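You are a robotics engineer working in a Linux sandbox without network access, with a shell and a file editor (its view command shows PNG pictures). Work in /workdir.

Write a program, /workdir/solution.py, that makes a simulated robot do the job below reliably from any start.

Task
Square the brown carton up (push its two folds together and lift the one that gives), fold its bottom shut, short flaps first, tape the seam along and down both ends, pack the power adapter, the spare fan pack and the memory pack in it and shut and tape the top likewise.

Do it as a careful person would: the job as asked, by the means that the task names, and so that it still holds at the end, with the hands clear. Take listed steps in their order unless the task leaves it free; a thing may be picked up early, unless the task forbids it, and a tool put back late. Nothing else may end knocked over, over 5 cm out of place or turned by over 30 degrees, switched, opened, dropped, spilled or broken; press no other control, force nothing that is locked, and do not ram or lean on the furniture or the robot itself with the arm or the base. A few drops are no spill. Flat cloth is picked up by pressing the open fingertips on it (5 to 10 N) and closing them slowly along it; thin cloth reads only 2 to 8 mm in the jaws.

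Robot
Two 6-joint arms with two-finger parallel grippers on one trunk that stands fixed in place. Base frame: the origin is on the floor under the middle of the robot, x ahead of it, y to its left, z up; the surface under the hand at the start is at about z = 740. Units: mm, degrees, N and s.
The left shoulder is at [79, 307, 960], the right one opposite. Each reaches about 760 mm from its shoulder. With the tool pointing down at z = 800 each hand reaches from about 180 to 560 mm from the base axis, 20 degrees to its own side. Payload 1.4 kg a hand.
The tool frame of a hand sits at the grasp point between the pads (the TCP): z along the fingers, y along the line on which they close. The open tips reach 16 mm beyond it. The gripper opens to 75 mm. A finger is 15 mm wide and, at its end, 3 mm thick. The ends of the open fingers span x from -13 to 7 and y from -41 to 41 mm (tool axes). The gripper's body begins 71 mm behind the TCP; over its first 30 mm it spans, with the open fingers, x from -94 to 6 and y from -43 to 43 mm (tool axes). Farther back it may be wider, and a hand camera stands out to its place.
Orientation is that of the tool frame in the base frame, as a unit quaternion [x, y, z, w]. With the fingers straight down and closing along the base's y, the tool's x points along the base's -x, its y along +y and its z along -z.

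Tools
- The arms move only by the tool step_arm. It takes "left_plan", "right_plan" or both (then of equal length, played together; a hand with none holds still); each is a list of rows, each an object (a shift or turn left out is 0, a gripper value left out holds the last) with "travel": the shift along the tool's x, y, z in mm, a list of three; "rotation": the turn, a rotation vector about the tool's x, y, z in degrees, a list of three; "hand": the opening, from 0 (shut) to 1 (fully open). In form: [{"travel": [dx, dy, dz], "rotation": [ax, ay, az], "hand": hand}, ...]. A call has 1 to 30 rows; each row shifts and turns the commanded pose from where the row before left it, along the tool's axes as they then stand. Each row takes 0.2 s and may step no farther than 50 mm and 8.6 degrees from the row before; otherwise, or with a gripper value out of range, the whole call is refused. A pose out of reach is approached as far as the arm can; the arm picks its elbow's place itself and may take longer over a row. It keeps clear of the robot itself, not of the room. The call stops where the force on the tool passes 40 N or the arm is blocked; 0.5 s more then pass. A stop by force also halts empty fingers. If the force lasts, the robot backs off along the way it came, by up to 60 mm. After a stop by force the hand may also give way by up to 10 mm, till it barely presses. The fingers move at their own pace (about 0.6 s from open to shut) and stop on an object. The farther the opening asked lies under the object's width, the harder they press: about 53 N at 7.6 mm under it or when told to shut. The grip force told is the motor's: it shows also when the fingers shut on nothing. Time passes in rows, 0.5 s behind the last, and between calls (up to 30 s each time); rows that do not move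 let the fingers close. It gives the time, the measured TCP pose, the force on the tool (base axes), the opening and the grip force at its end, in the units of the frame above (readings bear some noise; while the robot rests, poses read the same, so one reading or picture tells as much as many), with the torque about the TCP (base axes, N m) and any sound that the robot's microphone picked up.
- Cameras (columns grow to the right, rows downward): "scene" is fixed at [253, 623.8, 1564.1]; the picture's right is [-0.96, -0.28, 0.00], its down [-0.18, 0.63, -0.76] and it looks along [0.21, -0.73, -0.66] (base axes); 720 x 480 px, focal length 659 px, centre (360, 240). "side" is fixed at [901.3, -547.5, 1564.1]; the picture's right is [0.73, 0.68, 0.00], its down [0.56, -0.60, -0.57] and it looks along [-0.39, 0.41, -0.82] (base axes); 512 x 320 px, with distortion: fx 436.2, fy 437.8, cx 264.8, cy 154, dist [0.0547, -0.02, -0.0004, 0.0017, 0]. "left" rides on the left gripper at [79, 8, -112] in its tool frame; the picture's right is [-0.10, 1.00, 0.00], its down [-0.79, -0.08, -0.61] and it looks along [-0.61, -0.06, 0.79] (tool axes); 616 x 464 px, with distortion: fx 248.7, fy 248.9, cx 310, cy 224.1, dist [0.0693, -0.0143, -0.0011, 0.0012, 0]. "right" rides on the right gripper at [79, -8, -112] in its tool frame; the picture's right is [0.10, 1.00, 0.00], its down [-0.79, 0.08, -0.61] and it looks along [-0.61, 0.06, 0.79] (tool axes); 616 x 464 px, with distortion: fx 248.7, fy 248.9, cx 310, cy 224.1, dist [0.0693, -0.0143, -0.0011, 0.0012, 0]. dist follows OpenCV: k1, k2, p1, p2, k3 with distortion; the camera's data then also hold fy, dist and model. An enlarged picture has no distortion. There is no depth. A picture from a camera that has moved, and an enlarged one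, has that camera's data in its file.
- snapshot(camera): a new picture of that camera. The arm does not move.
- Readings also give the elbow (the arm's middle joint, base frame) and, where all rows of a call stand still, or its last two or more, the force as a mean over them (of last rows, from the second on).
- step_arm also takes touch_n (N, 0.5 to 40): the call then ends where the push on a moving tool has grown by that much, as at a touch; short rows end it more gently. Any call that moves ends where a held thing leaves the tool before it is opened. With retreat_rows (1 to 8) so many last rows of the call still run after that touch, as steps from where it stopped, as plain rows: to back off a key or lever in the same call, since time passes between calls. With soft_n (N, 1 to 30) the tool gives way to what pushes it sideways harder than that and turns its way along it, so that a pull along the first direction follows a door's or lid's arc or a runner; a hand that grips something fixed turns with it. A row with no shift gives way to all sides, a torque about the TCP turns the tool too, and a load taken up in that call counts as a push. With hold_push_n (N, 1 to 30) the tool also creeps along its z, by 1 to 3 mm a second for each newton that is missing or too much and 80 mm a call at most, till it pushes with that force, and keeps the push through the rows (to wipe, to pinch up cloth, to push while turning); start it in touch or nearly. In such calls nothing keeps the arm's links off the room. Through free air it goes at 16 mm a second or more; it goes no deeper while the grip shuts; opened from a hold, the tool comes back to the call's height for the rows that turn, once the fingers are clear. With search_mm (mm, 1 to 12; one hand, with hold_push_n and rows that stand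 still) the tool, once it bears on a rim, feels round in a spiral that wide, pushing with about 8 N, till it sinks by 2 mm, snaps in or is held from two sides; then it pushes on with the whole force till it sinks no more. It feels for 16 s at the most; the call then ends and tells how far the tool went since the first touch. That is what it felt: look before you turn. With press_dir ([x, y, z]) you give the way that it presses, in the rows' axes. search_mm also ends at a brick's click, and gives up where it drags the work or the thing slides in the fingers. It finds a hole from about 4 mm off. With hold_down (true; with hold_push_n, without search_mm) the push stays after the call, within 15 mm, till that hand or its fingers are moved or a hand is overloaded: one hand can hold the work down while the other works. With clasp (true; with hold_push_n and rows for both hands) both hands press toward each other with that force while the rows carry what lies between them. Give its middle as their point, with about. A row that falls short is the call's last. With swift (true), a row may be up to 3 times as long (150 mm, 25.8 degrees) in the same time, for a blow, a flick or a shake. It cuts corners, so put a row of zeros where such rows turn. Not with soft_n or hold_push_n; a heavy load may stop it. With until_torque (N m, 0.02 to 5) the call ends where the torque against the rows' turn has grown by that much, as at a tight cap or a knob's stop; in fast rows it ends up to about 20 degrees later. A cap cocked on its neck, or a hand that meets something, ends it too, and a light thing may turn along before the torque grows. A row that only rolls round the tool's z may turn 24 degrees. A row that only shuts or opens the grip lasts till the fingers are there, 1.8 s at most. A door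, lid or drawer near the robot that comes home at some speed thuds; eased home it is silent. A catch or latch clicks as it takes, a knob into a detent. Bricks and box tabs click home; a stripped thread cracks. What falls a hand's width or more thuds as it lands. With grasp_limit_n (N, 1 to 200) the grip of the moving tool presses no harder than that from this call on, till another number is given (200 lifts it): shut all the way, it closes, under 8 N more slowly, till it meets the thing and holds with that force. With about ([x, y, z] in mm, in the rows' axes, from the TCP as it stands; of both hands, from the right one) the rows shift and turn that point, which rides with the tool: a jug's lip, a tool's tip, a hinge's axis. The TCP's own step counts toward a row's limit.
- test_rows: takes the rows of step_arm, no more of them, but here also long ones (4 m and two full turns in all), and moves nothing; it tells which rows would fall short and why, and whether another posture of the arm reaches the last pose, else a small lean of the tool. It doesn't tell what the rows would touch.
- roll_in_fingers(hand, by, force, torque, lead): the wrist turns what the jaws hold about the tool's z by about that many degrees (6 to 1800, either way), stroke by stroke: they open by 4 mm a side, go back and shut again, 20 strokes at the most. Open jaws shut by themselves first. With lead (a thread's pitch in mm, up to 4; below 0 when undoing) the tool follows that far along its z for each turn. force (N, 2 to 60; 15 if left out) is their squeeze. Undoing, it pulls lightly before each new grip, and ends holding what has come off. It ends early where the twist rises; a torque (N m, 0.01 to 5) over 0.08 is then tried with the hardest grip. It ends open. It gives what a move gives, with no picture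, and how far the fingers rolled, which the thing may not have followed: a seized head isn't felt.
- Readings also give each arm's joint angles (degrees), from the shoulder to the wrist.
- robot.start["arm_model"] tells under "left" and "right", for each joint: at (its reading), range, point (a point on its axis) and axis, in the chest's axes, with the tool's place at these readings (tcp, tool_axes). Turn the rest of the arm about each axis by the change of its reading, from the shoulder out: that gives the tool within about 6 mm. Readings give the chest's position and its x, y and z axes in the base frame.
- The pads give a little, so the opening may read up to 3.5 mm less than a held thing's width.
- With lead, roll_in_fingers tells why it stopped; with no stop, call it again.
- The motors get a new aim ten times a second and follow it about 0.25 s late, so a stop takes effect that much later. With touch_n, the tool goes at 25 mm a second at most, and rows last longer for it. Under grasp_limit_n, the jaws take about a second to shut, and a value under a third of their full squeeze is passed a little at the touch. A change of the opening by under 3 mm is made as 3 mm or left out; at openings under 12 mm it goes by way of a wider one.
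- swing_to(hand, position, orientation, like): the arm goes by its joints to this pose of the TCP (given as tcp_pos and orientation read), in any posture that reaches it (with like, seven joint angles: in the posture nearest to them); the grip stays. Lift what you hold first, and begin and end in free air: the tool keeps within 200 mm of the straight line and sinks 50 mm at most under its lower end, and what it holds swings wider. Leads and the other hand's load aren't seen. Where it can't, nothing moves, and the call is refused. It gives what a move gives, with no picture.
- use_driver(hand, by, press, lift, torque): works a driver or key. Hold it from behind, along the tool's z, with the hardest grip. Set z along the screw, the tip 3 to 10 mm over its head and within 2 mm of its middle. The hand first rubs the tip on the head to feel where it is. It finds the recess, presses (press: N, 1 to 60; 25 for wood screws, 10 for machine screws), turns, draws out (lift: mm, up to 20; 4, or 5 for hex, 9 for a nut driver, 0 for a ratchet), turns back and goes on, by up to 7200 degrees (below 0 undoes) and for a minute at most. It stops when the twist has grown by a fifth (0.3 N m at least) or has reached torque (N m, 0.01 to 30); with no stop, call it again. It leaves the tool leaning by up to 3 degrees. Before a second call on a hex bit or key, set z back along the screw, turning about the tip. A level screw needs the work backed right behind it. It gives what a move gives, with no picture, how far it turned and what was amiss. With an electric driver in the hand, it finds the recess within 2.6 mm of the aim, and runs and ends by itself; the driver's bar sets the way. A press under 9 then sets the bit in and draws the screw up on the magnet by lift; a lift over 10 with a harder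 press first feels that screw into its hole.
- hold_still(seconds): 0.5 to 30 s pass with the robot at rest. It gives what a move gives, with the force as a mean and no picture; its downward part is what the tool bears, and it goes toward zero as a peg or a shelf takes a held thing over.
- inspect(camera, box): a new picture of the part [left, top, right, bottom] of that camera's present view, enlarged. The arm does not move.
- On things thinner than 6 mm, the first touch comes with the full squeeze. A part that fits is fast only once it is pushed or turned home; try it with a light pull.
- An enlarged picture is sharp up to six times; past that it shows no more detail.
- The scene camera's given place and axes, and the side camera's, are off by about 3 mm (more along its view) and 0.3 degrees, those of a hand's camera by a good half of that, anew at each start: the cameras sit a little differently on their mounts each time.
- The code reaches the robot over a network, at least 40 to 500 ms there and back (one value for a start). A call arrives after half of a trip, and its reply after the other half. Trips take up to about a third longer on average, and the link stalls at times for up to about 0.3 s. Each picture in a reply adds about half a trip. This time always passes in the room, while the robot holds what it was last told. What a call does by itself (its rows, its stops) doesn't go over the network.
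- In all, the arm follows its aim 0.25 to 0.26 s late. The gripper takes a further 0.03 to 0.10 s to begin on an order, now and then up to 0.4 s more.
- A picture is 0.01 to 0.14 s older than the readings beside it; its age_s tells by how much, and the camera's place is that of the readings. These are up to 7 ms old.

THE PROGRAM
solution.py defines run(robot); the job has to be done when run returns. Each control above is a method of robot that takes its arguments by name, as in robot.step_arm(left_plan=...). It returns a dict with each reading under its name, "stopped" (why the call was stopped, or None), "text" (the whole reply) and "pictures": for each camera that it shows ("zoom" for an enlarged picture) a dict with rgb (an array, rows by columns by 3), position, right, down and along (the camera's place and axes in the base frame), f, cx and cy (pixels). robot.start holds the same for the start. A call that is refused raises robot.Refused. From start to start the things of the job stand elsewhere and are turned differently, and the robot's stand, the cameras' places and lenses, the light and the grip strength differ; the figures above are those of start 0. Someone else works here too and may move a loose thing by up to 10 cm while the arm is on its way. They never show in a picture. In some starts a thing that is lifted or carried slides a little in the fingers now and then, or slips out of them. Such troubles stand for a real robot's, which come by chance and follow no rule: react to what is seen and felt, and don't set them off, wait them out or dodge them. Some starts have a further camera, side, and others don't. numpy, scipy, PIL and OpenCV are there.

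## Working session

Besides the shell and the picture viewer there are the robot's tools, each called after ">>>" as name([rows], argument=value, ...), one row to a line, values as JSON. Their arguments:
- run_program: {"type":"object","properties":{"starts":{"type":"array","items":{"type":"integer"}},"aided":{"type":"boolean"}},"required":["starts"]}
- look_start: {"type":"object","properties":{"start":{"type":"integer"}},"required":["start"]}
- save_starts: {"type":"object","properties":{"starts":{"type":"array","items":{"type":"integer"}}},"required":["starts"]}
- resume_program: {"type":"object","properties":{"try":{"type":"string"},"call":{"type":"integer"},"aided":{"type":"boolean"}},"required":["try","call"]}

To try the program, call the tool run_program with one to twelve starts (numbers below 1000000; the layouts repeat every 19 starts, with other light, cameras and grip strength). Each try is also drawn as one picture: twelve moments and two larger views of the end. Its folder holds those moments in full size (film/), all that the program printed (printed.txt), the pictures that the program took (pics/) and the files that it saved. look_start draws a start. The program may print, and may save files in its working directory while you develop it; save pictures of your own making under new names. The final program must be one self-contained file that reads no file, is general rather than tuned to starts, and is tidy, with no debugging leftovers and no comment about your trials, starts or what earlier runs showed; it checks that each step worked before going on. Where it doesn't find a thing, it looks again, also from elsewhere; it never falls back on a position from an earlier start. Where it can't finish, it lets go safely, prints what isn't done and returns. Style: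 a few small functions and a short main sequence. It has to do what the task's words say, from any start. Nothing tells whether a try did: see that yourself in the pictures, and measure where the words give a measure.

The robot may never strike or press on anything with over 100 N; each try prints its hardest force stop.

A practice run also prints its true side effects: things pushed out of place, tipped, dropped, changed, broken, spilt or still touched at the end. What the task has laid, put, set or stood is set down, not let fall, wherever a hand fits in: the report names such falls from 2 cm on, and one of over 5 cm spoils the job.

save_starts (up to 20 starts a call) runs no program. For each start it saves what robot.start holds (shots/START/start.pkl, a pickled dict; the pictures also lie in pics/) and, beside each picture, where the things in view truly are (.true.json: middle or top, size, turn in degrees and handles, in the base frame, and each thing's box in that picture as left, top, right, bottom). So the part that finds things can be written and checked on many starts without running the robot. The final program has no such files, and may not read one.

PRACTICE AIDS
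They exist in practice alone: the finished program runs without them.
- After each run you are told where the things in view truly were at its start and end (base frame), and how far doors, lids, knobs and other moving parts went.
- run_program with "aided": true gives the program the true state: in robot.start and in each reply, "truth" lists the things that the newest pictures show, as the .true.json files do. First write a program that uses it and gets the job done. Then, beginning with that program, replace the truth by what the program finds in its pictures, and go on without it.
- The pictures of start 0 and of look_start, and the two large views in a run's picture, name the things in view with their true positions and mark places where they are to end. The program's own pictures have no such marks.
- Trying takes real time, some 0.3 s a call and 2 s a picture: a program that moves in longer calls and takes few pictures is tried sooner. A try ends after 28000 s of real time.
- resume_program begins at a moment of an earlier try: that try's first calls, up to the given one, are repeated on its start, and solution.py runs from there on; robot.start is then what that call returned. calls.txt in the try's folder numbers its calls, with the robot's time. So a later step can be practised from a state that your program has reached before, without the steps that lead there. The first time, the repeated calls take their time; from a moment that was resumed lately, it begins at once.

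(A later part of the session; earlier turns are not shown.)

>>> run_program(starts=[190,191,192,193,194,195,196,197,198,199,200,201])

```text
start 190: the program ran to its end; ended at 1346 s after 647 calls; force stops 0; side effects: none; picture: runs/122_start190/film.png
truly, at the start (base frame, mm): brown carton middle [474.0, -205.0, 750.0], turned -90.0 degrees; power adapter middle [619.0, -30.0, 763.0], turned -39.0 degrees; brown carton inside top [434.0, -205.0, 826.0], turned -90.0 degrees; spare fan pack middle [492.0, 3.0, 761.0], turned -49.0 degrees; memory pack middle [507.0, 146.0, 758.0], turned -27.0 degrees; brown carton back bottom flap middle [391.0, -355.0, 759.0], turned to 0.0 degrees (shut 90.0, open 0.0); brown carton right bottom flap middle [395.0, -390.0, 752.0], turned to -0.0 degrees (shut 90.0, open 0.0); brown carton front bottom flap middle [390.0, -205.0, 750.0], turned to 0.0 degrees (shut 90.0, open 0.0); brown carton back wall middle [474.0, -355.0, 759.0], turned to 178.0 degrees (shut 90.0, open 0.0); brown carton left bottom flap middle [394.0, -170.0, 756.0], turned to 0.0 degrees (shut 90.0, open 0.0); brown carton right wall middle [475.0, -390.0, 752.0], turned to 2.0 degrees (shut 90.0, open 0.0); grey work board middle [504.0, -280.0, 744.0], turned -90.0 degrees; brown carton left wall middle [474.0, -170.0, 756.0], turned to 2.0 degrees (shut 90.0, open 0.0); brown carton back top flap middle [558.0, -355.0, 759.0], turned to 0.0 degrees (shut 90.0, open 0.0); brown carton right top flap middle [554.0, -390.0, 752.0], turned to -0.0 degrees (shut 90.0, open 0.0); brown carton front top flap middle [558.0, -205.0, 750.0], turned to 0.0 degrees (shut 90.0, open 0.0)
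truly, at the end (base frame, mm): brown carton middle [492.0, -60.0, 795.0], turned -47.0 degrees; power adapter middle [437.0, -178.0, 770.0], turned -136.0 degrees; brown carton inside top [436.0, -112.0, 756.0], turned -47.0 degrees; spare fan pack middle [504.0, -138.0, 768.0], turned -138.0 degrees; memory pack middle [488.0, -137.0, 791.0], turned -137.0 degrees; brown carton back wall middle [381.0, -166.0, 795.0], turned to 90.6 degrees (shut 90.0, open 0.0); brown carton back top flap middle [408.0, -140.0, 841.0], turned to 90.2 degrees (shut 90.0, open 0.0); brown carton right top flap middle [486.0, -167.0, 837.0], turned to 90.0 degrees (shut 90.0, open 0.0); grey work board middle [505.0, -281.0, 744.0], turned -90.0 degrees; brown carton right wall middle [513.0, -195.0, 795.0], turned to 89.4 degrees (shut 90.0, open 0.0); red tape gun middle [500.0, -593.0, 777.0], turned 6.0 degrees; brown carton back bottom flap middle [408.0, -140.0, 750.0], turned to 90.0 degrees (shut 90.0, open 0.0); brown carton right bottom flap middle [486.0, -167.0, 753.0], turned to 89.7 degrees (shut 90.0, open 0.0); brown carton left top flap middle [386.0, -59.0, 835.0], turned to 93.8 degrees (shut 90.0, open 0.0); brown carton front top flap middle [464.0, -86.0, 841.0], turned to 90.3 degrees (shut 90.0, open 0.0); brown carton left wall middle [360.0, -31.0, 795.0], turned to 89.4 degrees (shut 90.0, open 0.0)
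truly, parts that move: brown carton back bottom flap turns from 90 (shut) to 0 (open) degrees: 0 at the start, -13 to 90.3 on the way, 90 at the end; brown carton right bottom flap turns from 90 (shut) to 0 (open) degrees: -0 at the start, -0 to 97.9 on the way, 89.7 at the end; brown carton front bottom flap turns from 90 (shut) to 0 (open) degrees: 0 at the start, -4.6 to 90.5 on the way, 90 at the end; brown carton back wall turns from 90 (shut) to 0 (open) degrees: 178 at the start, 45 to 178 on the way, 90.6 at the end; brown carton left bottom flap turns from 90 (shut) to 0 (open) degrees: 0 at the start, 0 to 172 on the way, 90 at the end; brown carton right wall turns from 90 (shut) to 0 (open) degrees: 2 at the start, 2 to 135 on the way, 89.4 at the end; brown carton left wall turns from 90 (shut) to 0 (open) degrees: 2 at the start, 2 to 135 on the way, 89.4 at the end; brown carton back top flap turns from 90 (shut) to 0 (open) degrees: 0 at the start, 0 to 90.6 on the way, 90.2 at the end
Trouble: the power adapter slipped out of the left hand.
Trouble: the tape gun slipped out of the right hand.
The carton is packed and taped.

start 191: the program ran to its end; ended at 1317 s after 613 calls; force stops 0; side effects: none; picture: runs/122_start191/film.png
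truly, at the start (base frame, mm): brown carton middle [430.0, -105.0, 750.0], turned -90.0 degrees; power adapter middle [510.0, 75.0, 763.0], turned 26.0 degrees; brown carton inside top [390.0, -105.0, 826.0], turned -90.0 degrees; spare fan pack middle [349.0, 150.0, 761.0], turned 178.0 degrees; memory pack middle [450.0, 245.0, 758.0], turned 96.0 degrees; brown carton left bottom flap middle [350.0, -70.0, 756.0], turned to 0.0 degrees (shut 90.0, open 0.0); brown carton front bottom flap middle [346.0, -105.0, 750.0], turned to 0.0 degrees (shut 90.0, open 0.0); brown carton left wall middle [430.0, -70.0, 756.0], turned to 2.0 degrees (shut 90.0, open 0.0); brown carton back bottom flap middle [346.0, -255.0, 759.0], turned to 0.0 degrees (shut 90.0, open 0.0); grey work board middle [460.0, -180.0, 744.0], turned -90.0 degrees; brown carton back wall middle [430.0, -255.0, 759.0], turned to 178.0 degrees (shut 90.0, open 0.0); brown carton right bottom flap middle [350.0, -290.0, 752.0], turned to -0.0 degrees (shut 90.0, open 0.0); brown carton left top flap middle [510.0, -70.0, 756.0], turned to 0.0 degrees (shut 90.0, open 0.0); brown carton front top flap middle [514.0, -105.0, 750.0], turned to 0.0 degrees (shut 90.0, open 0.0); brown carton right wall middle [430.0, -290.0, 752.0], turned to 2.0 degrees (shut 90.0, open 0.0); brown carton back top flap middle [514.0, -255.0, 759.0], turned to 0.0 degrees (shut 90.0, open 0.0)
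truly, at the end (base frame, mm): brown carton middle [477.0, -66.0, 795.0], turned -48.0 degrees; power adapter middle [415.0, -181.0, 770.0], turned 44.0 degrees; brown carton inside top [421.0, -118.0, 756.0], turned -48.0 degrees; spare fan pack middle [487.0, -145.0, 768.0], turned -139.0 degrees; memory pack middle [475.0, -149.0, 791.0], turned 42.0 degrees; red tape gun middle [458.0, -490.0, 777.0], turned 6.0 degrees; brown carton back wall middle [367.0, -174.0, 795.0], turned to 92.2 degrees (shut 90.0, open 0.0); brown carton back top flap middle [396.0, -148.0, 841.0], turned to 90.3 degrees (shut 90.0, open 0.0); brown carton right top flap middle [471.0, -175.0, 837.0], turned to 90.0 degrees (shut 90.0, open 0.0); brown carton right wall middle [498.0, -203.0, 795.0], turned to 87.8 degrees (shut 90.0, open 0.0); brown carton back bottom flap middle [396.0, -148.0, 750.0], turned to 90.0 degrees (shut 90.0, open 0.0); grey work board middle [461.0, -180.0, 744.0], turned -90.0 degrees; brown carton front top flap middle [449.0, -92.0, 841.0], turned to 90.3 degrees (shut 90.0, open 0.0); brown carton left top flap middle [374.0, -65.0, 834.0], turned to 94.3 degrees (shut 90.0, open 0.0); brown carton left wall middle [347.0, -37.0, 795.0], turned to 87.8 degrees (shut 90.0, open 0.0); brown carton left bottom flap middle [374.0, -65.0, 754.0], turned to 89.8 degrees (shut 90.0, open 0.0)
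truly, parts that move: brown carton left bottom flap turns from 90 (shut) to 0 (open) degrees: 0 at the start, 0 to 172 on the way, 89.8 at the end; brown carton front bottom flap turns from 90 (shut) to 0 (open) degrees: 0 at the start, -4.5 to 90.4 on the way, 90 at the end; brown carton left wall turns from 90 (shut) to 0 (open) degrees: 2 at the start, 2 to 135 on the way, 87.8 at the end; brown carton back bottom flap turns from 90 (shut) to 0 (open) degrees: 0 at the start, -12.4 to 90.3 on the way, 90 at the end; brown carton back wall turns from 90 (shut) to 0 (open) degrees: 178 at the start, 45 to 178 on the way, 92.2 at the end; brown carton right bottom flap turns from 90 (shut) to 0 (open) degrees: -0 at the start, -0 to 97.3 on the way, 89.7 at the end; brown carton left top flap turns from 90 (shut) to 0 (open) degrees: 0 at the start, 0 to 172 on the way, 94.3 at the end; brown carton front top flap turns from 90 (shut) to 0 (open) degrees: 0 at the start, -12.1 to 90.3 on the way, 90.3 at the end
Trouble: the tape gun slipped out of the right hand.
Trouble: the tape gun slipped out of the right hand.
The carton is packed and taped.

start 192: the program ran to its end; ended at 1175 s after 499 calls; force stops 0; side effects: none; picture: runs/122_start192/film.png
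truly, at the start (base frame, mm): brown carton middle [330.0, -55.0, 750.0], turned -90.0 degrees; power adapter middle [452.0, 132.0, 763.0], turned -87.0 degrees; brown carton inside top [290.0, -55.0, 826.0], turned -90.0 degrees; spare fan pack middle [217.0, 118.0, 761.0], turned -119.0 degrees; memory pack middle [444.0, 279.0, 758.0], turned 72.0 degrees; brown carton back wall middle [330.0, -205.0, 759.0], turned to 178.0 degrees (shut 90.0, open 0.0); grey work board middle [360.0, -130.0, 744.0], turned -90.0 degrees; brown carton back bottom flap middle [246.0, -205.0, 759.0], turned to 0.0 degrees (shut 90.0, open 0.0); brown carton left wall middle [330.0, -20.0, 756.0], turned to 2.0 degrees (shut 90.0, open 0.0); brown carton front bottom flap middle [246.0, -55.0, 750.0], turned to 0.0 degrees (shut 90.0, open 0.0); brown carton left bottom flap middle [250.0, -20.0, 756.0], turned to 0.0 degrees (shut 90.0, open 0.0); brown carton right wall middle [330.0, -240.0, 752.0], turned to 2.0 degrees (shut 90.0, open 0.0); brown carton back top flap middle [414.0, -205.0, 759.0], turned to 0.0 degrees (shut 90.0, open 0.0); brown carton front top flap middle [414.0, -55.0, 750.0], turned to 0.0 degrees (shut 90.0, open 0.0); brown carton right bottom flap middle [250.0, -240.0, 752.0], turned to -0.0 degrees (shut 90.0, open 0.0); brown carton left top flap middle [410.0, -20.0, 756.0], turned to 0.0 degrees (shut 90.0, open 0.0)
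truly, at the end (base frame, mm): brown carton middle [467.0, -76.0, 795.0], turned -48.0 degrees; power adapter middle [407.0, -190.0, 770.0], turned -136.0 degrees; brown carton inside top [410.0, -127.0, 756.0], turned -48.0 degrees; spare fan pack middle [475.0, -152.0, 768.0], turned -138.0 degrees; memory pack middle [461.0, -158.0, 791.0], turned 42.0 degrees; red tape gun middle [356.0, -438.0, 777.0], turned 6.0 degrees; brown carton back wall middle [355.0, -182.0, 795.0], turned to 91.4 degrees (shut 90.0, open 0.0); brown carton back top flap middle [383.0, -156.0, 841.0], turned to 90.2 degrees (shut 90.0, open 0.0); brown carton right top flap middle [460.0, -184.0, 837.0], turned to 90.0 degrees (shut 90.0, open 0.0); brown carton right wall middle [486.0, -212.0, 795.0], turned to 88.6 degrees (shut 90.0, open 0.0); brown carton back bottom flap middle [383.0, -156.0, 750.0], turned to 90.0 degrees (shut 90.0, open 0.0); brown carton front top flap middle [438.0, -102.0, 841.0], turned to 90.3 degrees (shut 90.0, open 0.0); brown carton left top flap middle [362.0, -73.0, 834.0], turned to 95.2 degrees (shut 90.0, open 0.0); grey work board middle [361.0, -130.0, 744.0], turned -90.0 degrees; brown carton left wall middle [336.0, -46.0, 795.0], turned to 88.6 degrees (shut 90.0, open 0.0); brown carton left bottom flap middle [362.0, -74.0, 753.0], turned to 89.7 degrees (shut 90.0, open 0.0)
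truly, parts that move: brown carton back wall turns from 90 (shut) to 0 (open) degrees: 178 at the start, 45 to 178 on the way, 91.4 at the end; brown carton back bottom flap turns from 90 (shut) to 0 (open) degrees: 0 at the start, -14.5 to 90.3 on the way, 90 at the end; brown carton left wall turns from 90 (shut) to 0 (open) degrees: 2 at the start, 2 to 135 on the way, 88.6 at the end; brown carton front bottom flap turns from 90 (shut) to 0 (open) degrees: 0 at the start, -4.6 to 90.4 on the way, 90 at the end; brown carton left bottom flap turns from 90 (shut) to 0 (open) degrees: 0 at the start, 0 to 169.6 on the way, 89.7 at the end; brown carton right wall turns from 90 (shut) to 0 (open) degrees: 2 at the start, 2 to 135 on the way, 88.6 at the end; brown carton back top flap turns from 90 (shut) to 0 (open) degrees: 0 at the start, 0 to 90.6 on the way, 90.2 at the end; brown carton front top flap turns from 90 (shut) to 0 (open) degrees: 0 at the start, -12.6 to 90.3 on the way, 90.3 at the end
The carton is packed and taped.

start 193: the program ran to its end; ended at 1249 s after 506 calls; force stops 0; side effects: none; picture: runs/122_start193/film.png
truly, at the start (base frame, mm): brown carton middle [475.0, -74.0, 750.0], turned -90.0 degrees; power adapter middle [617.0, 122.0, 763.0], turned -73.0 degrees; brown carton inside top [436.0, -75.0, 826.0], turned -90.0 degrees; spare fan pack middle [390.0, 85.0, 761.0], turned 96.0 degrees; memory pack middle [596.0, 264.0, 758.0], turned 158.0 degrees; brown carton front bottom flap middle [391.0, -75.0, 750.0], turned to 0.0 degrees (shut 90.0, open 0.0); brown carton left bottom flap middle [395.0, -40.0, 756.0], turned to 0.0 degrees (shut 90.0, open 0.0); brown carton back bottom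 flap middle [393.0, -225.0, 759.0], turned to 0.0 degrees (shut 90.0, open 0.0); brown carton right bottom flap middle [397.0, -260.0, 752.0], turned to -0.0 degrees (shut 90.0, open 0.0); brown carton left wall middle [475.0, -39.0, 756.0], turned to 2.0 degrees (shut 90.0, open 0.0); brown carton back wall middle [476.0, -224.0, 759.0], turned to 178.0 degrees (shut 90.0, open 0.0); grey work board middle [506.0, -149.0, 744.0], turned -90.0 degrees; brown carton right wall middle [477.0, -259.0, 752.0], turned to 2.0 degrees (shut 90.0, open 0.0); brown carton left top flap middle [555.0, -38.0, 756.0], turned to 0.0 degrees (shut 90.0, open 0.0); brown carton front top flap middle [559.0, -74.0, 750.0], turned to 0.0 degrees (shut 90.0, open 0.0); brown carton back top flap middle [560.0, -223.0, 759.0], turned to 0.0 degrees (shut 90.0, open 0.0)
truly, at the end (base frame, mm): brown carton middle [491.0, -59.0, 795.0], turned -48.0 degrees; power adapter middle [431.0, -178.0, 770.0], turned -137.0 degrees; brown carton inside top [434.0, -111.0, 756.0], turned -48.0 degrees; spare fan pack middle [499.0, -140.0, 768.0], turned 42.0 degrees; memory pack middle [490.0, -143.0, 791.0], turned 42.0 degrees; brown carton back wall middle [379.0, -166.0, 795.0], turned to 91.4 degrees (shut 90.0, open 0.0); brown carton back top flap middle [408.0, -140.0, 841.0], turned to 90.2 degrees (shut 90.0, open 0.0); red tape gun middle [506.0, -459.0, 777.0], turned 6.0 degrees; brown carton right top flap middle [484.0, -167.0, 837.0], turned to 90.0 degrees (shut 90.0, open 0.0); brown carton right wall middle [510.0, -195.0, 795.0], turned to 88.6 degrees (shut 90.0, open 0.0); brown carton back bottom flap middle [408.0, -140.0, 750.0], turned to 90.0 degrees (shut 90.0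, open 0.0); brown carton front top flap middle [462.0, -85.0, 841.0], turned to 90.3 degrees (shut 90.0, open 0.0); brown carton left top flap middle [386.0, -57.0, 833.0], turned to 96.4 degrees (shut 90.0, open 0.0); grey work board middle [507.0, -150.0, 744.0], turned -90.0 degrees; brown carton left wall middle [360.0, -30.0, 795.0], turned to 88.6 degrees (shut 90.0, open 0.0); brown carton left bottom flap middle [386.0, -57.0, 754.0], turned to 91.1 degrees (shut 90.0, open 0.0)
truly, parts that move: brown carton front bottom flap turns from 90 (shut) to 0 (open) degrees: 0 at the start, -2.9 to 90.5 on the way, 90 at the end; brown carton left bottom flap turns from 90 (shut) to 0 (open) degrees: 0 at the start, 0 to 172 on the way, 91.1 at the end; brown carton back bottom flap turns from 90 (shut) to 0 (open) degrees: 0 at the start, -16.1 to 90.3 on the way, 90 at the end; brown carton right bottom flap turns from 90 (shut) to 0 (open) degrees: -0 at the start, -0 to 100 on the way, 89.7 at the end; brown carton left wall turns from 90 (shut) to 0 (open) degrees: 2 at the start, 2 to 135 on the way, 88.6 at the end; brown carton back wall turns from 90 (shut) to 0 (open) degrees: 178 at the start, 45 to 178 on the way, 91.4 at the end; brown carton right wall turns from 90 (shut) to 0 (open) degrees: 2 at the start, 2 to 135 on the way, 88.6 at the end; brown carton left top flap turns from 90 (shut) to 0 (open) degrees: 0 at the start, 0 to 172 on the way, 96.4 at the end
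The carton is packed and taped.

start 194: the program ran to its end; ended at 1115 s after 509 calls; force stops 0; side effects: none; picture: runs/122_start194/film.png
truly, at the start (base frame, mm): brown carton middle [430.0, -105.0, 750.0], turned -90.0 degrees; power adapter middle [544.0, 69.0, 763.0], turned -1.0 degrees; brown carton inside top [390.0, -105.0, 826.0], turned -90.0 degrees; spare fan pack middle [401.0, 140.0, 761.0], turned 161.0 degrees; memory pack middle [487.0, 242.0, 758.0], turned -82.0 degrees; brown carton front bottom flap middle [346.0, -105.0, 750.0], turned to 0.0 degrees (shut 90.0, open 0.0); brown carton left bottom flap middle [350.0, -70.0, 756.0], turned to 0.0 degrees (shut 90.0, open 0.0); brown carton back bottom flap middle [346.0, -255.0, 759.0], turned to 0.0 degrees (shut 90.0, open 0.0); brown carton left wall middle [430.0, -70.0, 756.0], turned to 2.0 degrees (shut 90.0, open 0.0); brown carton right bottom flap middle [350.0, -290.0, 752.0], turned to -0.0 degrees (shut 90.0, open 0.0); brown carton back wall middle [430.0, -255.0, 759.0], turned to 178.0 degrees (shut 90.0, open 0.0); grey work board middle [460.0, -180.0, 744.0], turned -90.0 degrees; brown carton right wall middle [430.0, -290.0, 752.0], turned to 2.0 degrees (shut 90.0, open 0.0); brown carton left top flap middle [510.0, -70.0, 756.0], turned to 0.0 degrees (shut 90.0, open 0.0); brown carton front top flap middle [514.0, -105.0, 750.0], turned to 0.0 degrees (shut 90.0, open 0.0); brown carton back top flap middle [514.0, -255.0, 759.0], turned to 0.0 degrees (shut 90.0, open 0.0)
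truly, at the end (base frame, mm): brown carton middle [483.0, -69.0, 795.0], turned -48.0 degrees; power adapter middle [426.0, -187.0, 770.0], turned 41.0 degrees; brown carton inside top [425.0, -121.0, 756.0], turned -48.0 degrees; memory pack middle [482.0, -152.0, 791.0], turned -139.0 degrees; red tape gun middle [454.0, -493.0, 777.0], turned 5.0 degrees; brown carton back wall middle [371.0, -175.0, 795.0], turned to 91.4 degrees (shut 90.0, open 0.0); brown carton back top flap middle [399.0, -149.0, 841.0], turned to 90.3 degrees (shut 90.0, open 0.0); brown carton right top flap middle [475.0, -177.0, 837.0], turned to 90.0 degrees (shut 90.0, open 0.0); brown carton right wall middle [501.0, -205.0, 795.0], turned to 88.6 degrees (shut 90.0, open 0.0); brown carton back bottom flap middle [399.0, -149.0, 750.0], turned to 90.0 degrees (shut 90.0, open 0.0); grey work board middle [461.0, -181.0, 744.0], turned -90.0 degrees; brown carton right bottom flap middle [475.0, -177.0, 753.0], turned to 89.7 degrees (shut 90.0, open 0.0); brown carton left top flap middle [378.0, -67.0, 837.0], turned to 90.1 degrees (shut 90.0, open 0.0); brown carton front top flap middle [454.0, -95.0, 841.0], turned to 90.3 degrees (shut 90.0, open 0.0); brown carton left wall middle [352.0, -39.0, 795.0], turned to 88.6 degrees (shut 90.0, open 0.0); brown carton left bottom flap middle [378.0, -66.0, 756.0], turned to 94.3 degrees (shut 90.0, open 0.0)
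truly, parts that move: brown carton front bottom flap turns from 90 (shut) to 0 (open) degrees: 0 at the start, -4 to 90.6 on the way, 90 at the end; brown carton left bottom flap turns from 90 (shut) to 0 (open) degrees: 0 at the start, 0 to 170.5 on the way, 94.3 at the end; brown carton back bottom flap turns from 90 (shut) to 0 (open) degrees: 0 at the start, -12.2 to 90.3 on the way, 90 at the end; brown carton left wall turns from 90 (shut) to 0 (open) degrees: 2 at the start, 2 to 135 on the way, 88.6 at the end; brown carton right bottom flap turns from 90 (shut) to 0 (open) degrees: -0 at the start, -0 to 98.7 on the way, 89.7 at the end; brown carton back wall turns from 90 (shut) to 0 (open) degrees: 178 at the start, 45 to 178 on the way, 91.4 at the end; brown carton right wall turns from 90 (shut) to 0 (open) degrees: 2 at the start, 2 to 135 on the way, 88.6 at the end; brown carton left top flap turns from 90 (shut) to 0 (open) degrees: 0 at the start, 0 to 172 on the way, 90.1 at the end
The carton is packed and taped.

start 195: the program ran to its end; ended at 1140 s after 510 calls; force stops 0; side effects: none; picture: runs/122_start195/film.png
truly, at the start (base frame, mm): brown carton middle [468.0, -107.0, 750.0], turned -90.0 degrees; power adapter middle [589.0, 81.0, 763.0], turned -87.0 degrees; brown carton inside top [429.0, -107.0, 826.0], turned -90.0 degrees; spare fan pack middle [471.0, 53.0, 761.0], turned -75.0 degrees; memory pack middle [544.0, 207.0, 758.0], turned 148.0 degrees; brown carton back bottom flap middle [385.0, -257.0, 759.0], turned to 0.0 degrees (shut 90.0, open 0.0); brown carton front bottom flap middle [384.0, -107.0, 750.0], turned to 0.0 degrees (shut 90.0, open 0.0); brown carton right bottom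 flap middle [389.0, -292.0, 752.0], turned to -0.0 degrees (shut 90.0, open 0.0); brown carton left bottom flap middle [388.0, -72.0, 756.0], turned to 0.0 degrees (shut 90.0, open 0.0); brown carton back wall middle [469.0, -257.0, 759.0], turned to 178.0 degrees (shut 90.0, open 0.0); brown carton right wall middle [469.0, -292.0, 752.0], turned to 2.0 degrees (shut 90.0, open 0.0); grey work board middle [499.0, -182.0, 744.0], turned -90.0 degrees; brown carton left wall middle [468.0, -72.0, 756.0], turned to 2.0 degrees (shut 90.0, open 0.0); brown carton back top flap middle [553.0, -256.0, 759.0], turned to 0.0 degrees (shut 90.0, open 0.0); brown carton front top flap middle [552.0, -107.0, 750.0], turned to 0.0 degrees (shut 90.0, open 0.0); brown carton right top flap middle [549.0, -292.0, 752.0], turned to -0.0 degrees (shut 90.0, open 0.0)
truly, at the end (base frame, mm): brown carton middle [485.0, -64.0, 795.0], turned -48.0 degrees; power adapter middle [426.0, -177.0, 770.0], turned -138.0 degrees; brown carton inside top [428.0, -115.0, 756.0], turned -48.0 degrees; spare fan pack middle [495.0, -142.0, 768.0], turned -138.0 degrees; memory pack middle [483.0, -146.0, 791.0], turned 42.0 degrees; brown carton back wall middle [375.0, -170.0, 795.0], turned to 92.4 degrees (shut 90.0, open 0.0); brown carton back top flap middle [403.0, -145.0, 841.0], turned to 90.3 degrees (shut 90.0, open 0.0); red tape gun middle [495.0, -493.0, 777.0], turned 6.0 degrees; brown carton right top flap middle [478.0, -173.0, 837.0], turned to 90.0 degrees (shut 90.0, open 0.0); brown carton right wall middle [505.0, -200.0, 795.0], turned to 87.6 degrees (shut 90.0, open 0.0); brown carton back bottom flap middle [403.0, -145.0, 750.0], turned to 90.0 degrees (shut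 90.0, open 0.0); brown carton front top flap middle [457.0, -89.0, 841.0], turned to 90.3 degrees (shut 90.0, open 0.0); brown carton left top flap middle [382.0, -61.0, 834.0], turned to 94.7 degrees (shut 90.0, open 0.0); grey work board middle [499.0, -182.0, 744.0], turned -90.0 degrees; brown carton left wall middle [355.0, -34.0, 795.0], turned to 87.6 degrees (shut 90.0, open 0.0); brown carton left bottom flap middle [382.0, -61.0, 753.0], turned to 89.7 degrees (shut 90.0, open 0.0)
truly, parts that move: brown carton back bottom flap turns from 90 (shut) to 0 (open) degrees: 0 at the start, -12.5 to 90.3 on the way, 90 at the end; brown carton front bottom flap turns from 90 (shut) to 0 (open) degrees: 0 at the start, -4.6 to 90.4 on the way, 90 at the end; brown carton right bottom flap turns from 90 (shut) to 0 (open) degrees: -0 at the start, -0 to 100 on the way, 89.7 at the end; brown carton left bottom flap turns from 90 (shut) to 0 (open) degrees: 0 at the start, 0 to 168.9 on the way, 89.7 at the end; brown carton back wall turns from 90 (shut) to 0 (open) degrees: 178 at the start, 45 to 178 on the way, 92.4 at the end; brown carton right wall turns from 90 (shut) to 0 (open) degrees: 2 at the start, 2 to 135 on the way, 87.6 at the end; brown carton left wall turns from 90 (shut) to 0 (open) degrees: 2 at the start, 2 to 135 on the way, 87.6 at the end; brown carton back top flap turns from 90 (shut) to 0 (open) degrees: 0 at the start, 0 to 90.4 on the way, 90.3 at the end
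The carton is packed and taped.

start 196: the program ran to its end; ended at 1221 s after 558 calls; force stops 0; side effects: none; picture: runs/122_start196/film.png
truly, at the start (base frame, mm): brown carton middle [380.0, -255.0, 750.0], turned -90.0 degrees; power adapter middle [502.0, -68.0, 763.0], turned -87.0 degrees; brown carton inside top [340.0, -255.0, 826.0], turned -90.0 degrees; spare fan pack middle [301.0, -81.0, 761.0], turned 83.0 degrees; memory pack middle [468.0, 81.0, 758.0], turned -47.0 degrees; brown carton back wall middle [380.0, -405.0, 759.0], turned to 178.0 degrees (shut 90.0, open 0.0); brown carton back bottom flap middle [296.0, -405.0, 759.0], turned to 0.0 degrees (shut 90.0, open 0.0); grey work board middle [410.0, -330.0, 744.0], turned -90.0 degrees; brown carton front bottom flap middle [296.0, -255.0, 750.0], turned to 0.0 degrees (shut 90.0, open 0.0); brown carton left wall middle [380.0, -220.0, 756.0], turned to 2.0 degrees (shut 90.0, open 0.0); brown carton left bottom flap middle [300.0, -220.0, 756.0], turned to 0.0 degrees (shut 90.0, open 0.0); brown carton back top flap middle [464.0, -405.0, 759.0], turned to 0.0 degrees (shut 90.0, open 0.0); brown carton front top flap middle [464.0, -255.0, 750.0], turned to 0.0 degrees (shut 90.0, open 0.0); brown carton left top flap middle [460.0, -220.0, 756.0], turned to 0.0 degrees (shut 90.0, open 0.0); red tape gun middle [406.0, -638.0, 777.0], turned 6.0 degrees; carton leaflet middle [731.0, -260.0, 873.0], turned -96.0 degrees
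truly, at the end (base frame, mm): brown carton middle [484.0, -109.0, 795.0], turned -48.0 degrees; power adapter middle [420.0, -223.0, 770.0], turned -136.0 degrees; spare fan pack middle [493.0, -188.0, 768.0], turned 42.0 degrees; memory pack middle [480.0, -191.0, 791.0], turned -139.0 degrees; brown carton back top flap middle [399.0, -188.0, 841.0], turned to 90.2 degrees (shut 90.0, open 0.0); brown carton back wall middle [370.0, -213.0, 795.0], turned to 90.8 degrees (shut 90.0, open 0.0); grey work board middle [411.0, -331.0, 744.0], turned -90.0 degrees; brown carton right top flap middle [476.0, -216.0, 837.0], turned to 90.0 degrees (shut 90.0, open 0.0); brown carton right wall middle [501.0, -245.0, 795.0], turned to 89.2 degrees (shut 90.0, open 0.0); brown carton back bottom flap middle [399.0, -188.0, 750.0], turned to 90.0 degrees (shut 90.0, open 0.0); red tape gun middle [405.0, -643.0, 777.0], turned 6.0 degrees; brown carton left top flap middle [378.0, -106.0, 834.0], turned to 94.5 degrees (shut 90.0, open 0.0); brown carton front top flap middle [455.0, -135.0, 841.0], turned to 90.3 degrees (shut 90.0, open 0.0); brown carton left wall middle [352.0, -78.0, 795.0], turned to 89.2 degrees (shut 90.0, open 0.0); brown carton left bottom flap middle [378.0, -106.0, 754.0], turned to 90.1 degrees (shut 90.0, open 0.0); brown carton front bottom flap middle [455.0, -135.0, 750.0], turned to 90.0 degrees (shut 90.0, open 0.0)
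truly, parts that move: brown carton back wall turns from 90 (shut) to 0 (open) degrees: 178 at the start, 45 to 178 on the way, 90.8 at the end; brown carton back bottom flap turns from 90 (shut) to 0 (open) degrees: 0 at the start, -12.7 to 90.3 on the way, 90 at the end; brown carton front bottom flap turns from 90 (shut) to 0 (open) degrees: 0 at the start, -5 to 90.5 on the way, 90 at the end; brown carton left wall turns from 90 (shut) to 0 (open) degrees: 2 at the start, 2 to 135 on the way, 89.2 at the end; brown carton left bottom flap turns from 90 (shut) to 0 (open) degrees: 0 at the start, 0 to 170.8 on the way, 90.1 at the end; brown carton back top flap turns from 90 (shut) to 0 (open) degrees: 0 at the start, -0.2 to 90.5 on the way, 90.2 at the end; brown carton front top flap turns from 90 (shut) to 0 (open) degrees: 0 at the start, -10.4 to 90.3 on the way, 90.3 at the end; brown carton left top flap turns from 90 (shut) to 0 (open) degrees: 0 at the start, 0 to 172 on the way, 94.5 at the end
Trouble: the fan pack slipped out of the left hand.
Trouble: the power adapter lies where it cannot be gripped.
The carton is packed and taped.

start 197: the program ran to its end; ended at 1204 s after 514 calls; force stops 0; side effects: none; picture: runs/122_start197/film.png
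truly, at the start (base frame, mm): brown carton middle [391.0, -60.0, 750.0], turned -105.0 degrees; power adapter middle [505.0, 168.0, 763.0], turned -148.0 degrees; brown carton inside top [352.0, -50.0, 826.0], turned -105.0 degrees; spare fan pack middle [297.0, 154.0, 761.0], turned 53.0 degrees; memory pack middle [388.0, 224.0, 758.0], turned -179.0 degrees; brown carton front bottom flap middle [310.0, -39.0, 750.0], turned to 0.0 degrees (shut 90.0, open 0.0); brown carton left bottom flap middle [322.0, -6.0, 756.0], turned to 0.0 degrees (shut 90.0, open 0.0); brown carton back bottom flap middle [271.0, -184.0, 759.0], turned to 0.0 degrees (shut 90.0, open 0.0); brown carton left wall middle [400.0, -26.0, 756.0], turned to 2.0 degrees (shut 90.0, open 0.0); brown carton right bottom flap middle [266.0, -219.0, 752.0], turned to -0.0 degrees (shut 90.0, open 0.0); grey work board middle [402.0, -120.0, 744.0], turned -90.0 degrees; brown carton back wall middle [352.0, -205.0, 759.0], turned to 178.0 degrees (shut 90.0, open 0.0); brown carton right wall middle [343.0, -239.0, 752.0], turned to 2.0 degrees (shut 90.0, open 0.0); brown carton left top flap middle [477.0, -46.0, 756.0], turned to 0.0 degrees (shut 90.0, open 0.0); brown carton front top flap middle [472.0, -81.0, 750.0], turned to 0.0 degrees (shut 90.0, open 0.0); brown carton back top flap middle [433.0, -226.0, 759.0], turned to 0.0 degrees (shut 90.0, open 0.0)
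truly, at the end (base frame, mm): brown carton middle [480.0, -63.0, 795.0], turned -47.0 degrees; power adapter middle [425.0, -180.0, 770.0], turned -135.0 degrees; brown carton inside top [424.0, -116.0, 756.0], turned -47.0 degrees; spare fan pack middle [490.0, -140.0, 768.0], turned 44.0 degrees; memory pack middle [482.0, -144.0, 791.0], turned -138.0 degrees; red tape gun middle [397.0, -431.0, 777.0], turned 6.0 degrees; brown carton back wall middle [370.0, -171.0, 795.0], turned to 91.2 degrees (shut 90.0, open 0.0); brown carton back top flap middle [398.0, -144.0, 841.0], turned to 90.2 degrees (shut 90.0, open 0.0); brown carton right top flap middle [475.0, -171.0, 837.0], turned to 90.0 degrees (shut 90.0, open 0.0); brown carton right wall middle [501.0, -199.0, 795.0], turned to 88.8 degrees (shut 90.0, open 0.0); brown carton back bottom flap middle [398.0, -144.0, 750.0], turned to 90.0 degrees (shut 90.0, open 0.0); brown carton front top flap middle [452.0, -89.0, 841.0], turned to 90.3 degrees (shut 90.0, open 0.0); brown carton left top flap middle [375.0, -63.0, 834.0], turned to 95.0 degrees (shut 90.0, open 0.0); grey work board middle [402.0, -121.0, 744.0], turned -90.0 degrees; brown carton left wall middle [348.0, -36.0, 795.0], turned to 88.8 degrees (shut 90.0, open 0.0); brown carton left bottom flap middle [375.0, -63.0, 754.0], turned to 90.4 degrees (shut 90.0, open 0.0)
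truly, parts that move: brown carton front bottom flap turns from 90 (shut) to 0 (open) degrees: 0 at the start, -4 to 90.4 on the way, 90 at the end; brown carton left bottom flap turns from 90 (shut) to 0 (open) degrees: 0 at the start, 0 to 172 on the way, 90.4 at the end; brown carton back bottom flap turns from 90 (shut) to 0 (open) degrees: 0 at the start, -14.1 to 90.3 on the way, 90 at the end; brown carton left wall turns from 90 (shut) to 0 (open) degrees: 2 at the start, 2 to 135 on the way, 88.8 at the end; brown carton right bottom flap turns from 90 (shut) to 0 (open) degrees: -0 at the start, -0 to 99.3 on the way, 89.7 at the end; brown carton back wall turns from 90 (shut) to 0 (open) degrees: 178 at the start, 45 to 178 on the way, 91.2 at the end; brown carton right wall turns from 90 (shut) to 0 (open) degrees: 2 at the start, 2 to 135 on the way, 88.8 at the end; brown carton left top flap turns from 90 (shut) to 0 (open) degrees: 0 at the start, 0 to 170.9 on the way, 95 at the end
The carton is packed and taped.

start 198: the program ran to its end; ended at 1304 s after 557 calls; force stops 0; side effects: none; picture: runs/122_start198/film.png
truly, at the start (base frame, mm): brown carton middle [380.0, -255.0, 750.0], turned -90.0 degrees; power adapter middle [502.0, -68.0, 763.0], turned -87.0 degrees; brown carton inside top [340.0, -255.0, 826.0], turned -90.0 degrees; spare fan pack middle [357.0, -94.0, 761.0], turned 87.0 degrees; memory pack middle [350.0, 10.0, 758.0], turned 171.0 degrees; brown carton back bottom flap middle [296.0, -405.0, 759.0], turned to 0.0 degrees (shut 90.0, open 0.0); brown carton back wall middle [380.0, -405.0, 759.0], turned to 178.0 degrees (shut 90.0, open 0.0); brown carton right bottom flap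 middle [300.0, -440.0, 752.0], turned to -0.0 degrees (shut 90.0, open 0.0); brown carton front bottom flap middle [296.0, -255.0, 750.0], turned to 0.0 degrees (shut 90.0, open 0.0); brown carton right wall middle [380.0, -440.0, 752.0], turned to 2.0 degrees (shut 90.0, open 0.0); grey work board middle [410.0, -330.0, 744.0], turned -90.0 degrees; brown carton left bottom flap middle [300.0, -220.0, 756.0], turned to 0.0 degrees (shut 90.0, open 0.0); brown carton left wall middle [380.0, -220.0, 756.0], turned to 2.0 degrees (shut 90.0, open 0.0); brown carton back top flap middle [464.0, -405.0, 759.0], turned to 0.0 degrees (shut 90.0, open 0.0); brown carton right top flap middle [460.0, -440.0, 752.0], turned to -0.0 degrees (shut 90.0, open 0.0); brown carton front top flap middle [464.0, -255.0, 750.0], turned to 0.0 degrees (shut 90.0, open 0.0)
truly, at the end (base frame, mm): brown carton middle [477.0, -108.0, 795.0], turned -47.0 degrees; power adapter middle [415.0, -223.0, 770.0], turned 46.0 degrees; brown carton inside top [421.0, -160.0, 756.0], turned -47.0 degrees; spare fan pack middle [486.0, -187.0, 768.0], turned 43.0 degrees; memory pack middle [478.0, -192.0, 791.0], turned 42.0 degrees; brown carton back top flap middle [393.0, -187.0, 841.0], turned to 90.2 degrees (shut 90.0, open 0.0); brown carton back wall middle [365.0, -213.0, 795.0], turned to 90.6 degrees (shut 90.0, open 0.0); grey work board middle [411.0, -331.0, 744.0], turned -90.0 degrees; brown carton right top flap middle [471.0, -215.0, 837.0], turned to 90.0 degrees (shut 90.0, open 0.0); brown carton right wall middle [497.0, -242.0, 795.0], turned to 89.4 degrees (shut 90.0, open 0.0); brown carton back bottom flap middle [393.0, -187.0, 750.0], turned to 90.0 degrees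 (shut 90.0, open 0.0); brown carton left top flap middle [371.0, -106.0, 835.0], turned to 93.7 degrees (shut 90.0, open 0.0); brown carton front top flap middle [449.0, -134.0, 841.0], turned to 90.3 degrees (shut 90.0, open 0.0); red tape gun middle [403.0, -642.0, 777.0], turned 5.0 degrees; brown carton left wall middle [345.0, -78.0, 795.0], turned to 89.4 degrees (shut 90.0, open 0.0); brown carton left bottom flap middle [371.0, -106.0, 754.0], turned to 90.1 degrees (shut 90.0, open 0.0)
truly, parts that move: brown carton back bottom flap turns from 90 (shut) to 0 (open) degrees: 0 at the start, -11.9 to 90.3 on the way, 90 at the end; brown carton back wall turns from 90 (shut) to 0 (open) degrees: 178 at the start, 45 to 178 on the way, 90.6 at the end; brown carton right bottom flap turns from 90 (shut) to 0 (open) degrees: -0 at the start, -0 to 98.2 on the way, 89.7 at the end; brown carton front bottom flap turns from 90 (shut) to 0 (open) degrees: 0 at the start, -4.8 to 90.5 on the way, 90 at the end; brown carton right wall turns from 90 (shut) to 0 (open) degrees: 2 at the start, 2 to 135 on the way, 89.4 at the end; brown carton left bottom flap turns from 90 (shut) to 0 (open) degrees: 0 at the start, 0 to 170.6 on the way, 90.1 at the end; brown carton left wall turns from 90 (shut) to 0 (open) degrees: 2 at the start, 2 to 135 on the way, 89.4 at the end; brown carton back top flap turns from 90 (shut) to 0 (open) degrees: 0 at the start, 0 to 90.6 on the way, 90.2 at the end
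Trouble: a move was stopped: out of reach.
The carton is packed and taped.

start 199: the program ran to its end; ended at 1122 s after 503 calls; force stops 0; side effects: none; picture: runs/122_start199/film.png
truly, at the start (base frame, mm): brown carton middle [526.0, -183.0, 750.0], turned -90.0 degrees; power adapter middle [690.0, -16.0, 763.0], turned -9.0 degrees; brown carton inside top [486.0, -183.0, 826.0], turned -90.0 degrees; spare fan pack middle [429.0, -16.0, 761.0], turned -115.0 degrees; memory pack middle [677.0, 125.0, 758.0], turned -95.0 degrees; brown carton front bottom flap middle [442.0, -183.0, 750.0], turned to 0.0 degrees (shut 90.0, open 0.0); brown carton left bottom flap middle [446.0, -148.0, 756.0], turned to 0.0 degrees (shut 90.0, open 0.0); brown carton back bottom flap middle [443.0, -333.0, 759.0], turned to 0.0 degrees (shut 90.0, open 0.0); brown carton right bottom flap middle [447.0, -368.0, 752.0], turned to -0.0 degrees (shut 90.0, open 0.0); brown carton left wall middle [526.0, -148.0, 756.0], turned to 2.0 degrees (shut 90.0, open 0.0); brown carton back wall middle [526.0, -333.0, 759.0], turned to 178.0 degrees (shut 90.0, open 0.0); grey work board middle [556.0, -258.0, 744.0], turned -90.0 degrees; brown carton right wall middle [526.0, -368.0, 752.0], turned to 2.0 degrees (shut 90.0, open 0.0); brown carton left top flap middle [606.0, -148.0, 756.0], turned to 0.0 degrees (shut 90.0, open 0.0); brown carton front top flap middle [610.0, -183.0, 750.0], turned to 0.0 degrees (shut 90.0, open 0.0); brown carton back top flap middle [610.0, -333.0, 759.0], turned to 0.0 degrees (shut 90.0, open 0.0)
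truly, at the end (base frame, mm): brown carton middle [542.0, -32.0, 795.0], turned -48.0 degrees; power adapter middle [482.0, -150.0, 770.0], turned 44.0 degrees; brown carton inside top [486.0, -84.0, 756.0], turned -48.0 degrees; spare fan pack middle [551.0, -110.0, 768.0], turned -137.0 degrees; memory pack middle [539.0, -114.0, 791.0], turned -139.0 degrees; brown carton back wall middle [433.0, -140.0, 795.0], turned to 92.1 degrees (shut 90.0, open 0.0); brown carton back top flap middle [461.0, -114.0, 841.0], turned to 90.2 degrees (shut 90.0, open 0.0); brown carton right top flap middle [536.0, -141.0, 837.0], turned to 90.0 degrees (shut 90.0, open 0.0); grey work board middle [557.0, -259.0, 744.0], turned -90.0 degrees; red tape gun middle [554.0, -570.0, 777.0], turned 6.0 degrees; brown carton right wall middle [563.0, -169.0, 795.0], turned to 87.9 degrees (shut 90.0, open 0.0); brown carton back bottom flap middle [461.0, -114.0, 750.0], turned to 90.0 degrees (shut 90.0, open 0.0); brown carton left top flap middle [439.0, -31.0, 836.0], turned to 92.1 degrees (shut 90.0, open 0.0); brown carton front top flap middle [514.0, -58.0, 841.0], turned to 90.3 degrees (shut 90.0, open 0.0)
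truly, parts that move: brown carton front bottom flap turns from 90 (shut) to 0 (open) degrees: 0 at the start, -1.3 to 90.4 on the way, 90 at the end; brown carton left bottom flap turns from 90 (shut) to 0 (open) degrees: 0 at the start, 0 to 172 on the way, 89.7 at the end; brown carton back bottom flap turns from 90 (shut) to 0 (open) degrees: 0 at the start, -12.4 to 90.3 on the way, 90 at the end; brown carton right bottom flap turns from 90 (shut) to 0 (open) degrees: -0 at the start, -0 to 102 on the way, 89.7 at the end; brown carton left wall turns from 90 (shut) to 0 (open) degrees: 2 at the start, 2 to 135 on the way, 87.9 at the end; brown carton back wall turns from 90 (shut) to 0 (open) degrees: 178 at the start, 45 to 178 on the way, 92.1 at the end; brown carton right wall turns from 90 (shut) to 0 (open) degrees: 2 at the start, 2 to 135 on the way, 87.9 at the end; brown carton left top flap turns from 90 (shut) to 0 (open) degrees: 0 at the start, 0 to 171 on the way, 92.1 at the end
The carton is packed and taped.

start 200: the program ran to its end; ended at 1219 s after 513 calls; force stops 0; side effects: none; picture: runs/122_start200/film.png
truly, at the start (base frame, mm): brown carton middle [430.0, -205.0, 750.0], turned -90.0 degrees; power adapter middle [500.0, -30.0, 763.0], turned -175.0 degrees; brown carton inside top [390.0, -205.0, 826.0], turned -90.0 degrees; spare fan pack middle [318.0, -42.0, 761.0], turned -43.0 degrees; memory pack middle [596.0, 96.0, 758.0], turned -84.0 degrees; brown carton back bottom flap middle [346.0, -355.0, 759.0], turned to 0.0 degrees (shut 90.0, open 0.0); brown carton front bottom flap middle [346.0, -205.0, 750.0], turned to 0.0 degrees (shut 90.0, open 0.0); brown carton left bottom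 flap middle [350.0, -170.0, 756.0], turned to 0.0 degrees (shut 90.0, open 0.0); brown carton right bottom flap middle [350.0, -390.0, 752.0], turned to -0.0 degrees (shut 90.0, open 0.0); brown carton back wall middle [430.0, -355.0, 759.0], turned to 178.0 degrees (shut 90.0, open 0.0); brown carton left wall middle [430.0, -170.0, 756.0], turned to 2.0 degrees (shut 90.0, open 0.0); grey work board middle [460.0, -280.0, 744.0], turned -90.0 degrees; brown carton right wall middle [430.0, -390.0, 752.0], turned to 2.0 degrees (shut 90.0, open 0.0); brown carton back top flap middle [514.0, -355.0, 759.0], turned to 0.0 degrees (shut 90.0, open 0.0); brown carton front top flap middle [514.0, -205.0, 750.0], turned to 0.0 degrees (shut 90.0, open 0.0); brown carton left top flap middle [510.0, -170.0, 756.0], turned to 0.0 degrees (shut 90.0, open 0.0)
truly, at the end (base frame, mm): brown carton middle [479.0, -69.0, 795.0], turned -48.0 degrees; power adapter middle [425.0, -186.0, 770.0], turned -137.0 degrees; brown carton inside top [422.0, -121.0, 756.0], turned -48.0 degrees; spare fan pack middle [488.0, -142.0, 768.0], turned 42.0 degrees; memory pack middle [477.0, -149.0, 791.0], turned -137.0 degrees; brown carton back wall middle [366.0, -174.0, 795.0], turned to 90.8 degrees (shut 90.0, open 0.0); brown carton back top flap middle [394.0, -148.0, 841.0], turned to 90.2 degrees (shut 90.0, open 0.0); grey work board middle [461.0, -281.0, 744.0], turned -90.0 degrees; brown carton right top flap middle [472.0, -176.0, 837.0], turned to 90.0 degrees (shut 90.0, open 0.0); red tape gun middle [457.0, -591.0, 777.0], turned 5.0 degrees; brown carton right wall middle [498.0, -204.0, 795.0], turned to 89.2 degrees (shut 90.0, open 0.0); brown carton back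 bottom flap middle [394.0, -148.0, 750.0], turned to 90.0 degrees (shut 90.0, open 0.0); brown carton front top flap middle [450.0, -95.0, 841.0], turned to 90.3 degrees (shut 90.0, open 0.0); brown carton left top flap middle [373.0, -66.0, 833.0], turned to 96.5 degrees (shut 90.0, open 0.0); brown carton left wall middle [347.0, -39.0, 795.0], turned to 89.2 degrees (shut 90.0, open 0.0); brown carton left bottom flap middle [373.0, -66.0, 757.0], turned to 94.4 degrees (shut 90.0, open 0.0)
truly, parts that move: brown carton back bottom flap turns from 90 (shut) to 0 (open) degrees: 0 at the start, -11 to 90.3 on the way, 90 at the end; brown carton front bottom flap turns from 90 (shut) to 0 (open) degrees: 0 at the start, -4.8 to 90.7 on the way, 90 at the end; brown carton left bottom flap turns from 90 (shut) to 0 (open) degrees: 0 at the start, 0 to 171 on the way, 94.4 at the end; brown carton right bottom flap turns from 90 (shut) to 0 (open) degrees: -0 at the start, -0 to 98.6 on the way, 89.7 at the end; brown carton back wall turns from 90 (shut) to 0 (open) degrees: 178 at the start, 45 to 178 on the way, 90.8 at the end; brown carton left wall turns from 90 (shut) to 0 (open) degrees: 2 at the start, 2 to 135 on the way, 89.2 at the end; brown carton right wall turns from 90 (shut) to 0 (open) degrees: 2 at the start, 2 to 135 on the way, 89.2 at the end; brown carton back top flap turns from 90 (shut) to 0 (open) degrees: 0 at the start, -0.1 to 90.7 on the way, 90.2 at the end
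The carton is packed and taped.

start 201: the program ran to its end; ended at 1472 s after 578 calls; force stops 0; side effects: none; picture: runs/122_start201/film.png
truly, at the start (base frame, mm): brown carton middle [426.0, -93.0, 750.0], turned -99.0 degrees; power adapter middle [552.0, 82.0, 763.0], turned -87.0 degrees; brown carton inside top [387.0, -87.0, 826.0], turned -99.0 degrees; spare fan pack middle [316.0, 104.0, 761.0], turned 111.0 degrees; memory pack middle [534.0, 178.0, 758.0], turned -30.0 degrees; brown carton back bottom flap middle [319.0, -228.0, 759.0], turned to 0.0 degrees (shut 90.0, open 0.0); brown carton back wall middle [402.0, -241.0, 759.0], turned to 178.0 degrees (shut 90.0, open 0.0); brown carton front bottom flap middle [343.0, -80.0, 750.0], turned to 0.0 degrees (shut 90.0, open 0.0); grey work board middle [460.0, -180.0, 744.0], turned -90.0 degrees; brown carton back top flap middle [485.0, -254.0, 759.0], turned to 0.0 degrees (shut 90.0, open 0.0); brown carton left bottom flap middle [353.0, -46.0, 756.0], turned to 0.0 degrees (shut 90.0, open 0.0); brown carton left wall middle [432.0, -58.0, 756.0], turned to 2.0 degrees (shut 90.0, open 0.0); brown carton front top flap middle [509.0, -106.0, 750.0], turned to 0.0 degrees (shut 90.0, open 0.0); brown carton left top flap middle [510.0, -71.0, 756.0], turned to 0.0 degrees (shut 90.0, open 0.0); red tape gun middle [456.0, -488.0, 777.0], turned 6.0 degrees
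truly, at the end (base frame, mm): brown carton middle [481.0, -69.0, 795.0], turned -48.0 degrees; power adapter middle [424.0, -186.0, 770.0], turned -137.0 degrees; brown carton inside top [424.0, -121.0, 756.0], turned -48.0 degrees; spare fan pack middle [491.0, -147.0, 768.0], turned 42.0 degrees; memory pack middle [476.0, -148.0, 791.0], turned -139.0 degrees; red tape gun middle [456.0, -492.0, 777.0], turned 5.0 degrees; brown carton back wall middle [368.0, -173.0, 795.0], turned to 90.3 degrees (shut 90.0, open 0.0); brown carton back top flap middle [396.0, -147.0, 841.0], turned to 90.2 degrees (shut 90.0, open 0.0); brown carton right top flap middle [474.0, -176.0, 837.0], turned to 89.9 degrees (shut 90.0, open 0.0); brown carton right wall middle [500.0, -204.0, 795.0], turned to 89.7 degrees (shut 90.0, open 0.0); brown carton back bottom flap middle [396.0, -147.0, 750.0], turned to 90.0 degrees (shut 90.0, open 0.0); grey work board middle [461.0, -181.0, 744.0], turned -90.0 degrees; brown carton front top flap middle [453.0, -95.0, 841.0], turned to 90.3 degrees (shut 90.0, open 0.0); brown carton left top flap middle [375.0, -67.0, 837.0], turned to 90.7 degrees (shut 90.0, open 0.0); brown carton left wall middle [349.0, -38.0, 795.0], turned to 89.7 degrees (shut 90.0, open 0.0); brown carton left bottom flap middle [375.0, -67.0, 753.0], turned to 89.7 degrees (shut 90.0, open 0.0)
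truly, parts that move: brown carton back bottom flap turns from 90 (shut) to 0 (open) degrees: 0 at the start, -11.9 to 90.3 on the way, 90 at the end; brown carton back wall turns from 90 (shut) to 0 (open) degrees: 178 at the start, 45 to 178 on the way, 90.3 at the end; brown carton front bottom flap turns from 90 (shut) to 0 (open) degrees: 0 at the start, -3.1 to 90.4 on the way, 90 at the end; brown carton back top flap turns from 90 (shut) to 0 (open) degrees: 0 at the start, 0 to 90.4 on the way, 90.2 at the end; brown carton left bottom flap turns from 90 (shut) to 0 (open) degrees: 0 at the start, 0 to 167 on the way, 89.7 at the end; brown carton left wall turns from 90 (shut) to 0 (open) degrees: 2 at the start, 2 to 135 on the way, 89.7 at the end; brown carton front top flap turns from 90 (shut) to 0 (open) degrees: 0 at the start, -10.6 to 90.3 on the way, 90.3 at the end; brown carton left top flap turns from 90 (shut) to 0 (open) degrees: 0 at the start, 0 to 170.6 on the way, 90.7 at the end
Trouble: a move was stopped: out of reach.
Trouble: the memory pack is not gripped.
The carton is packed and taped.
```

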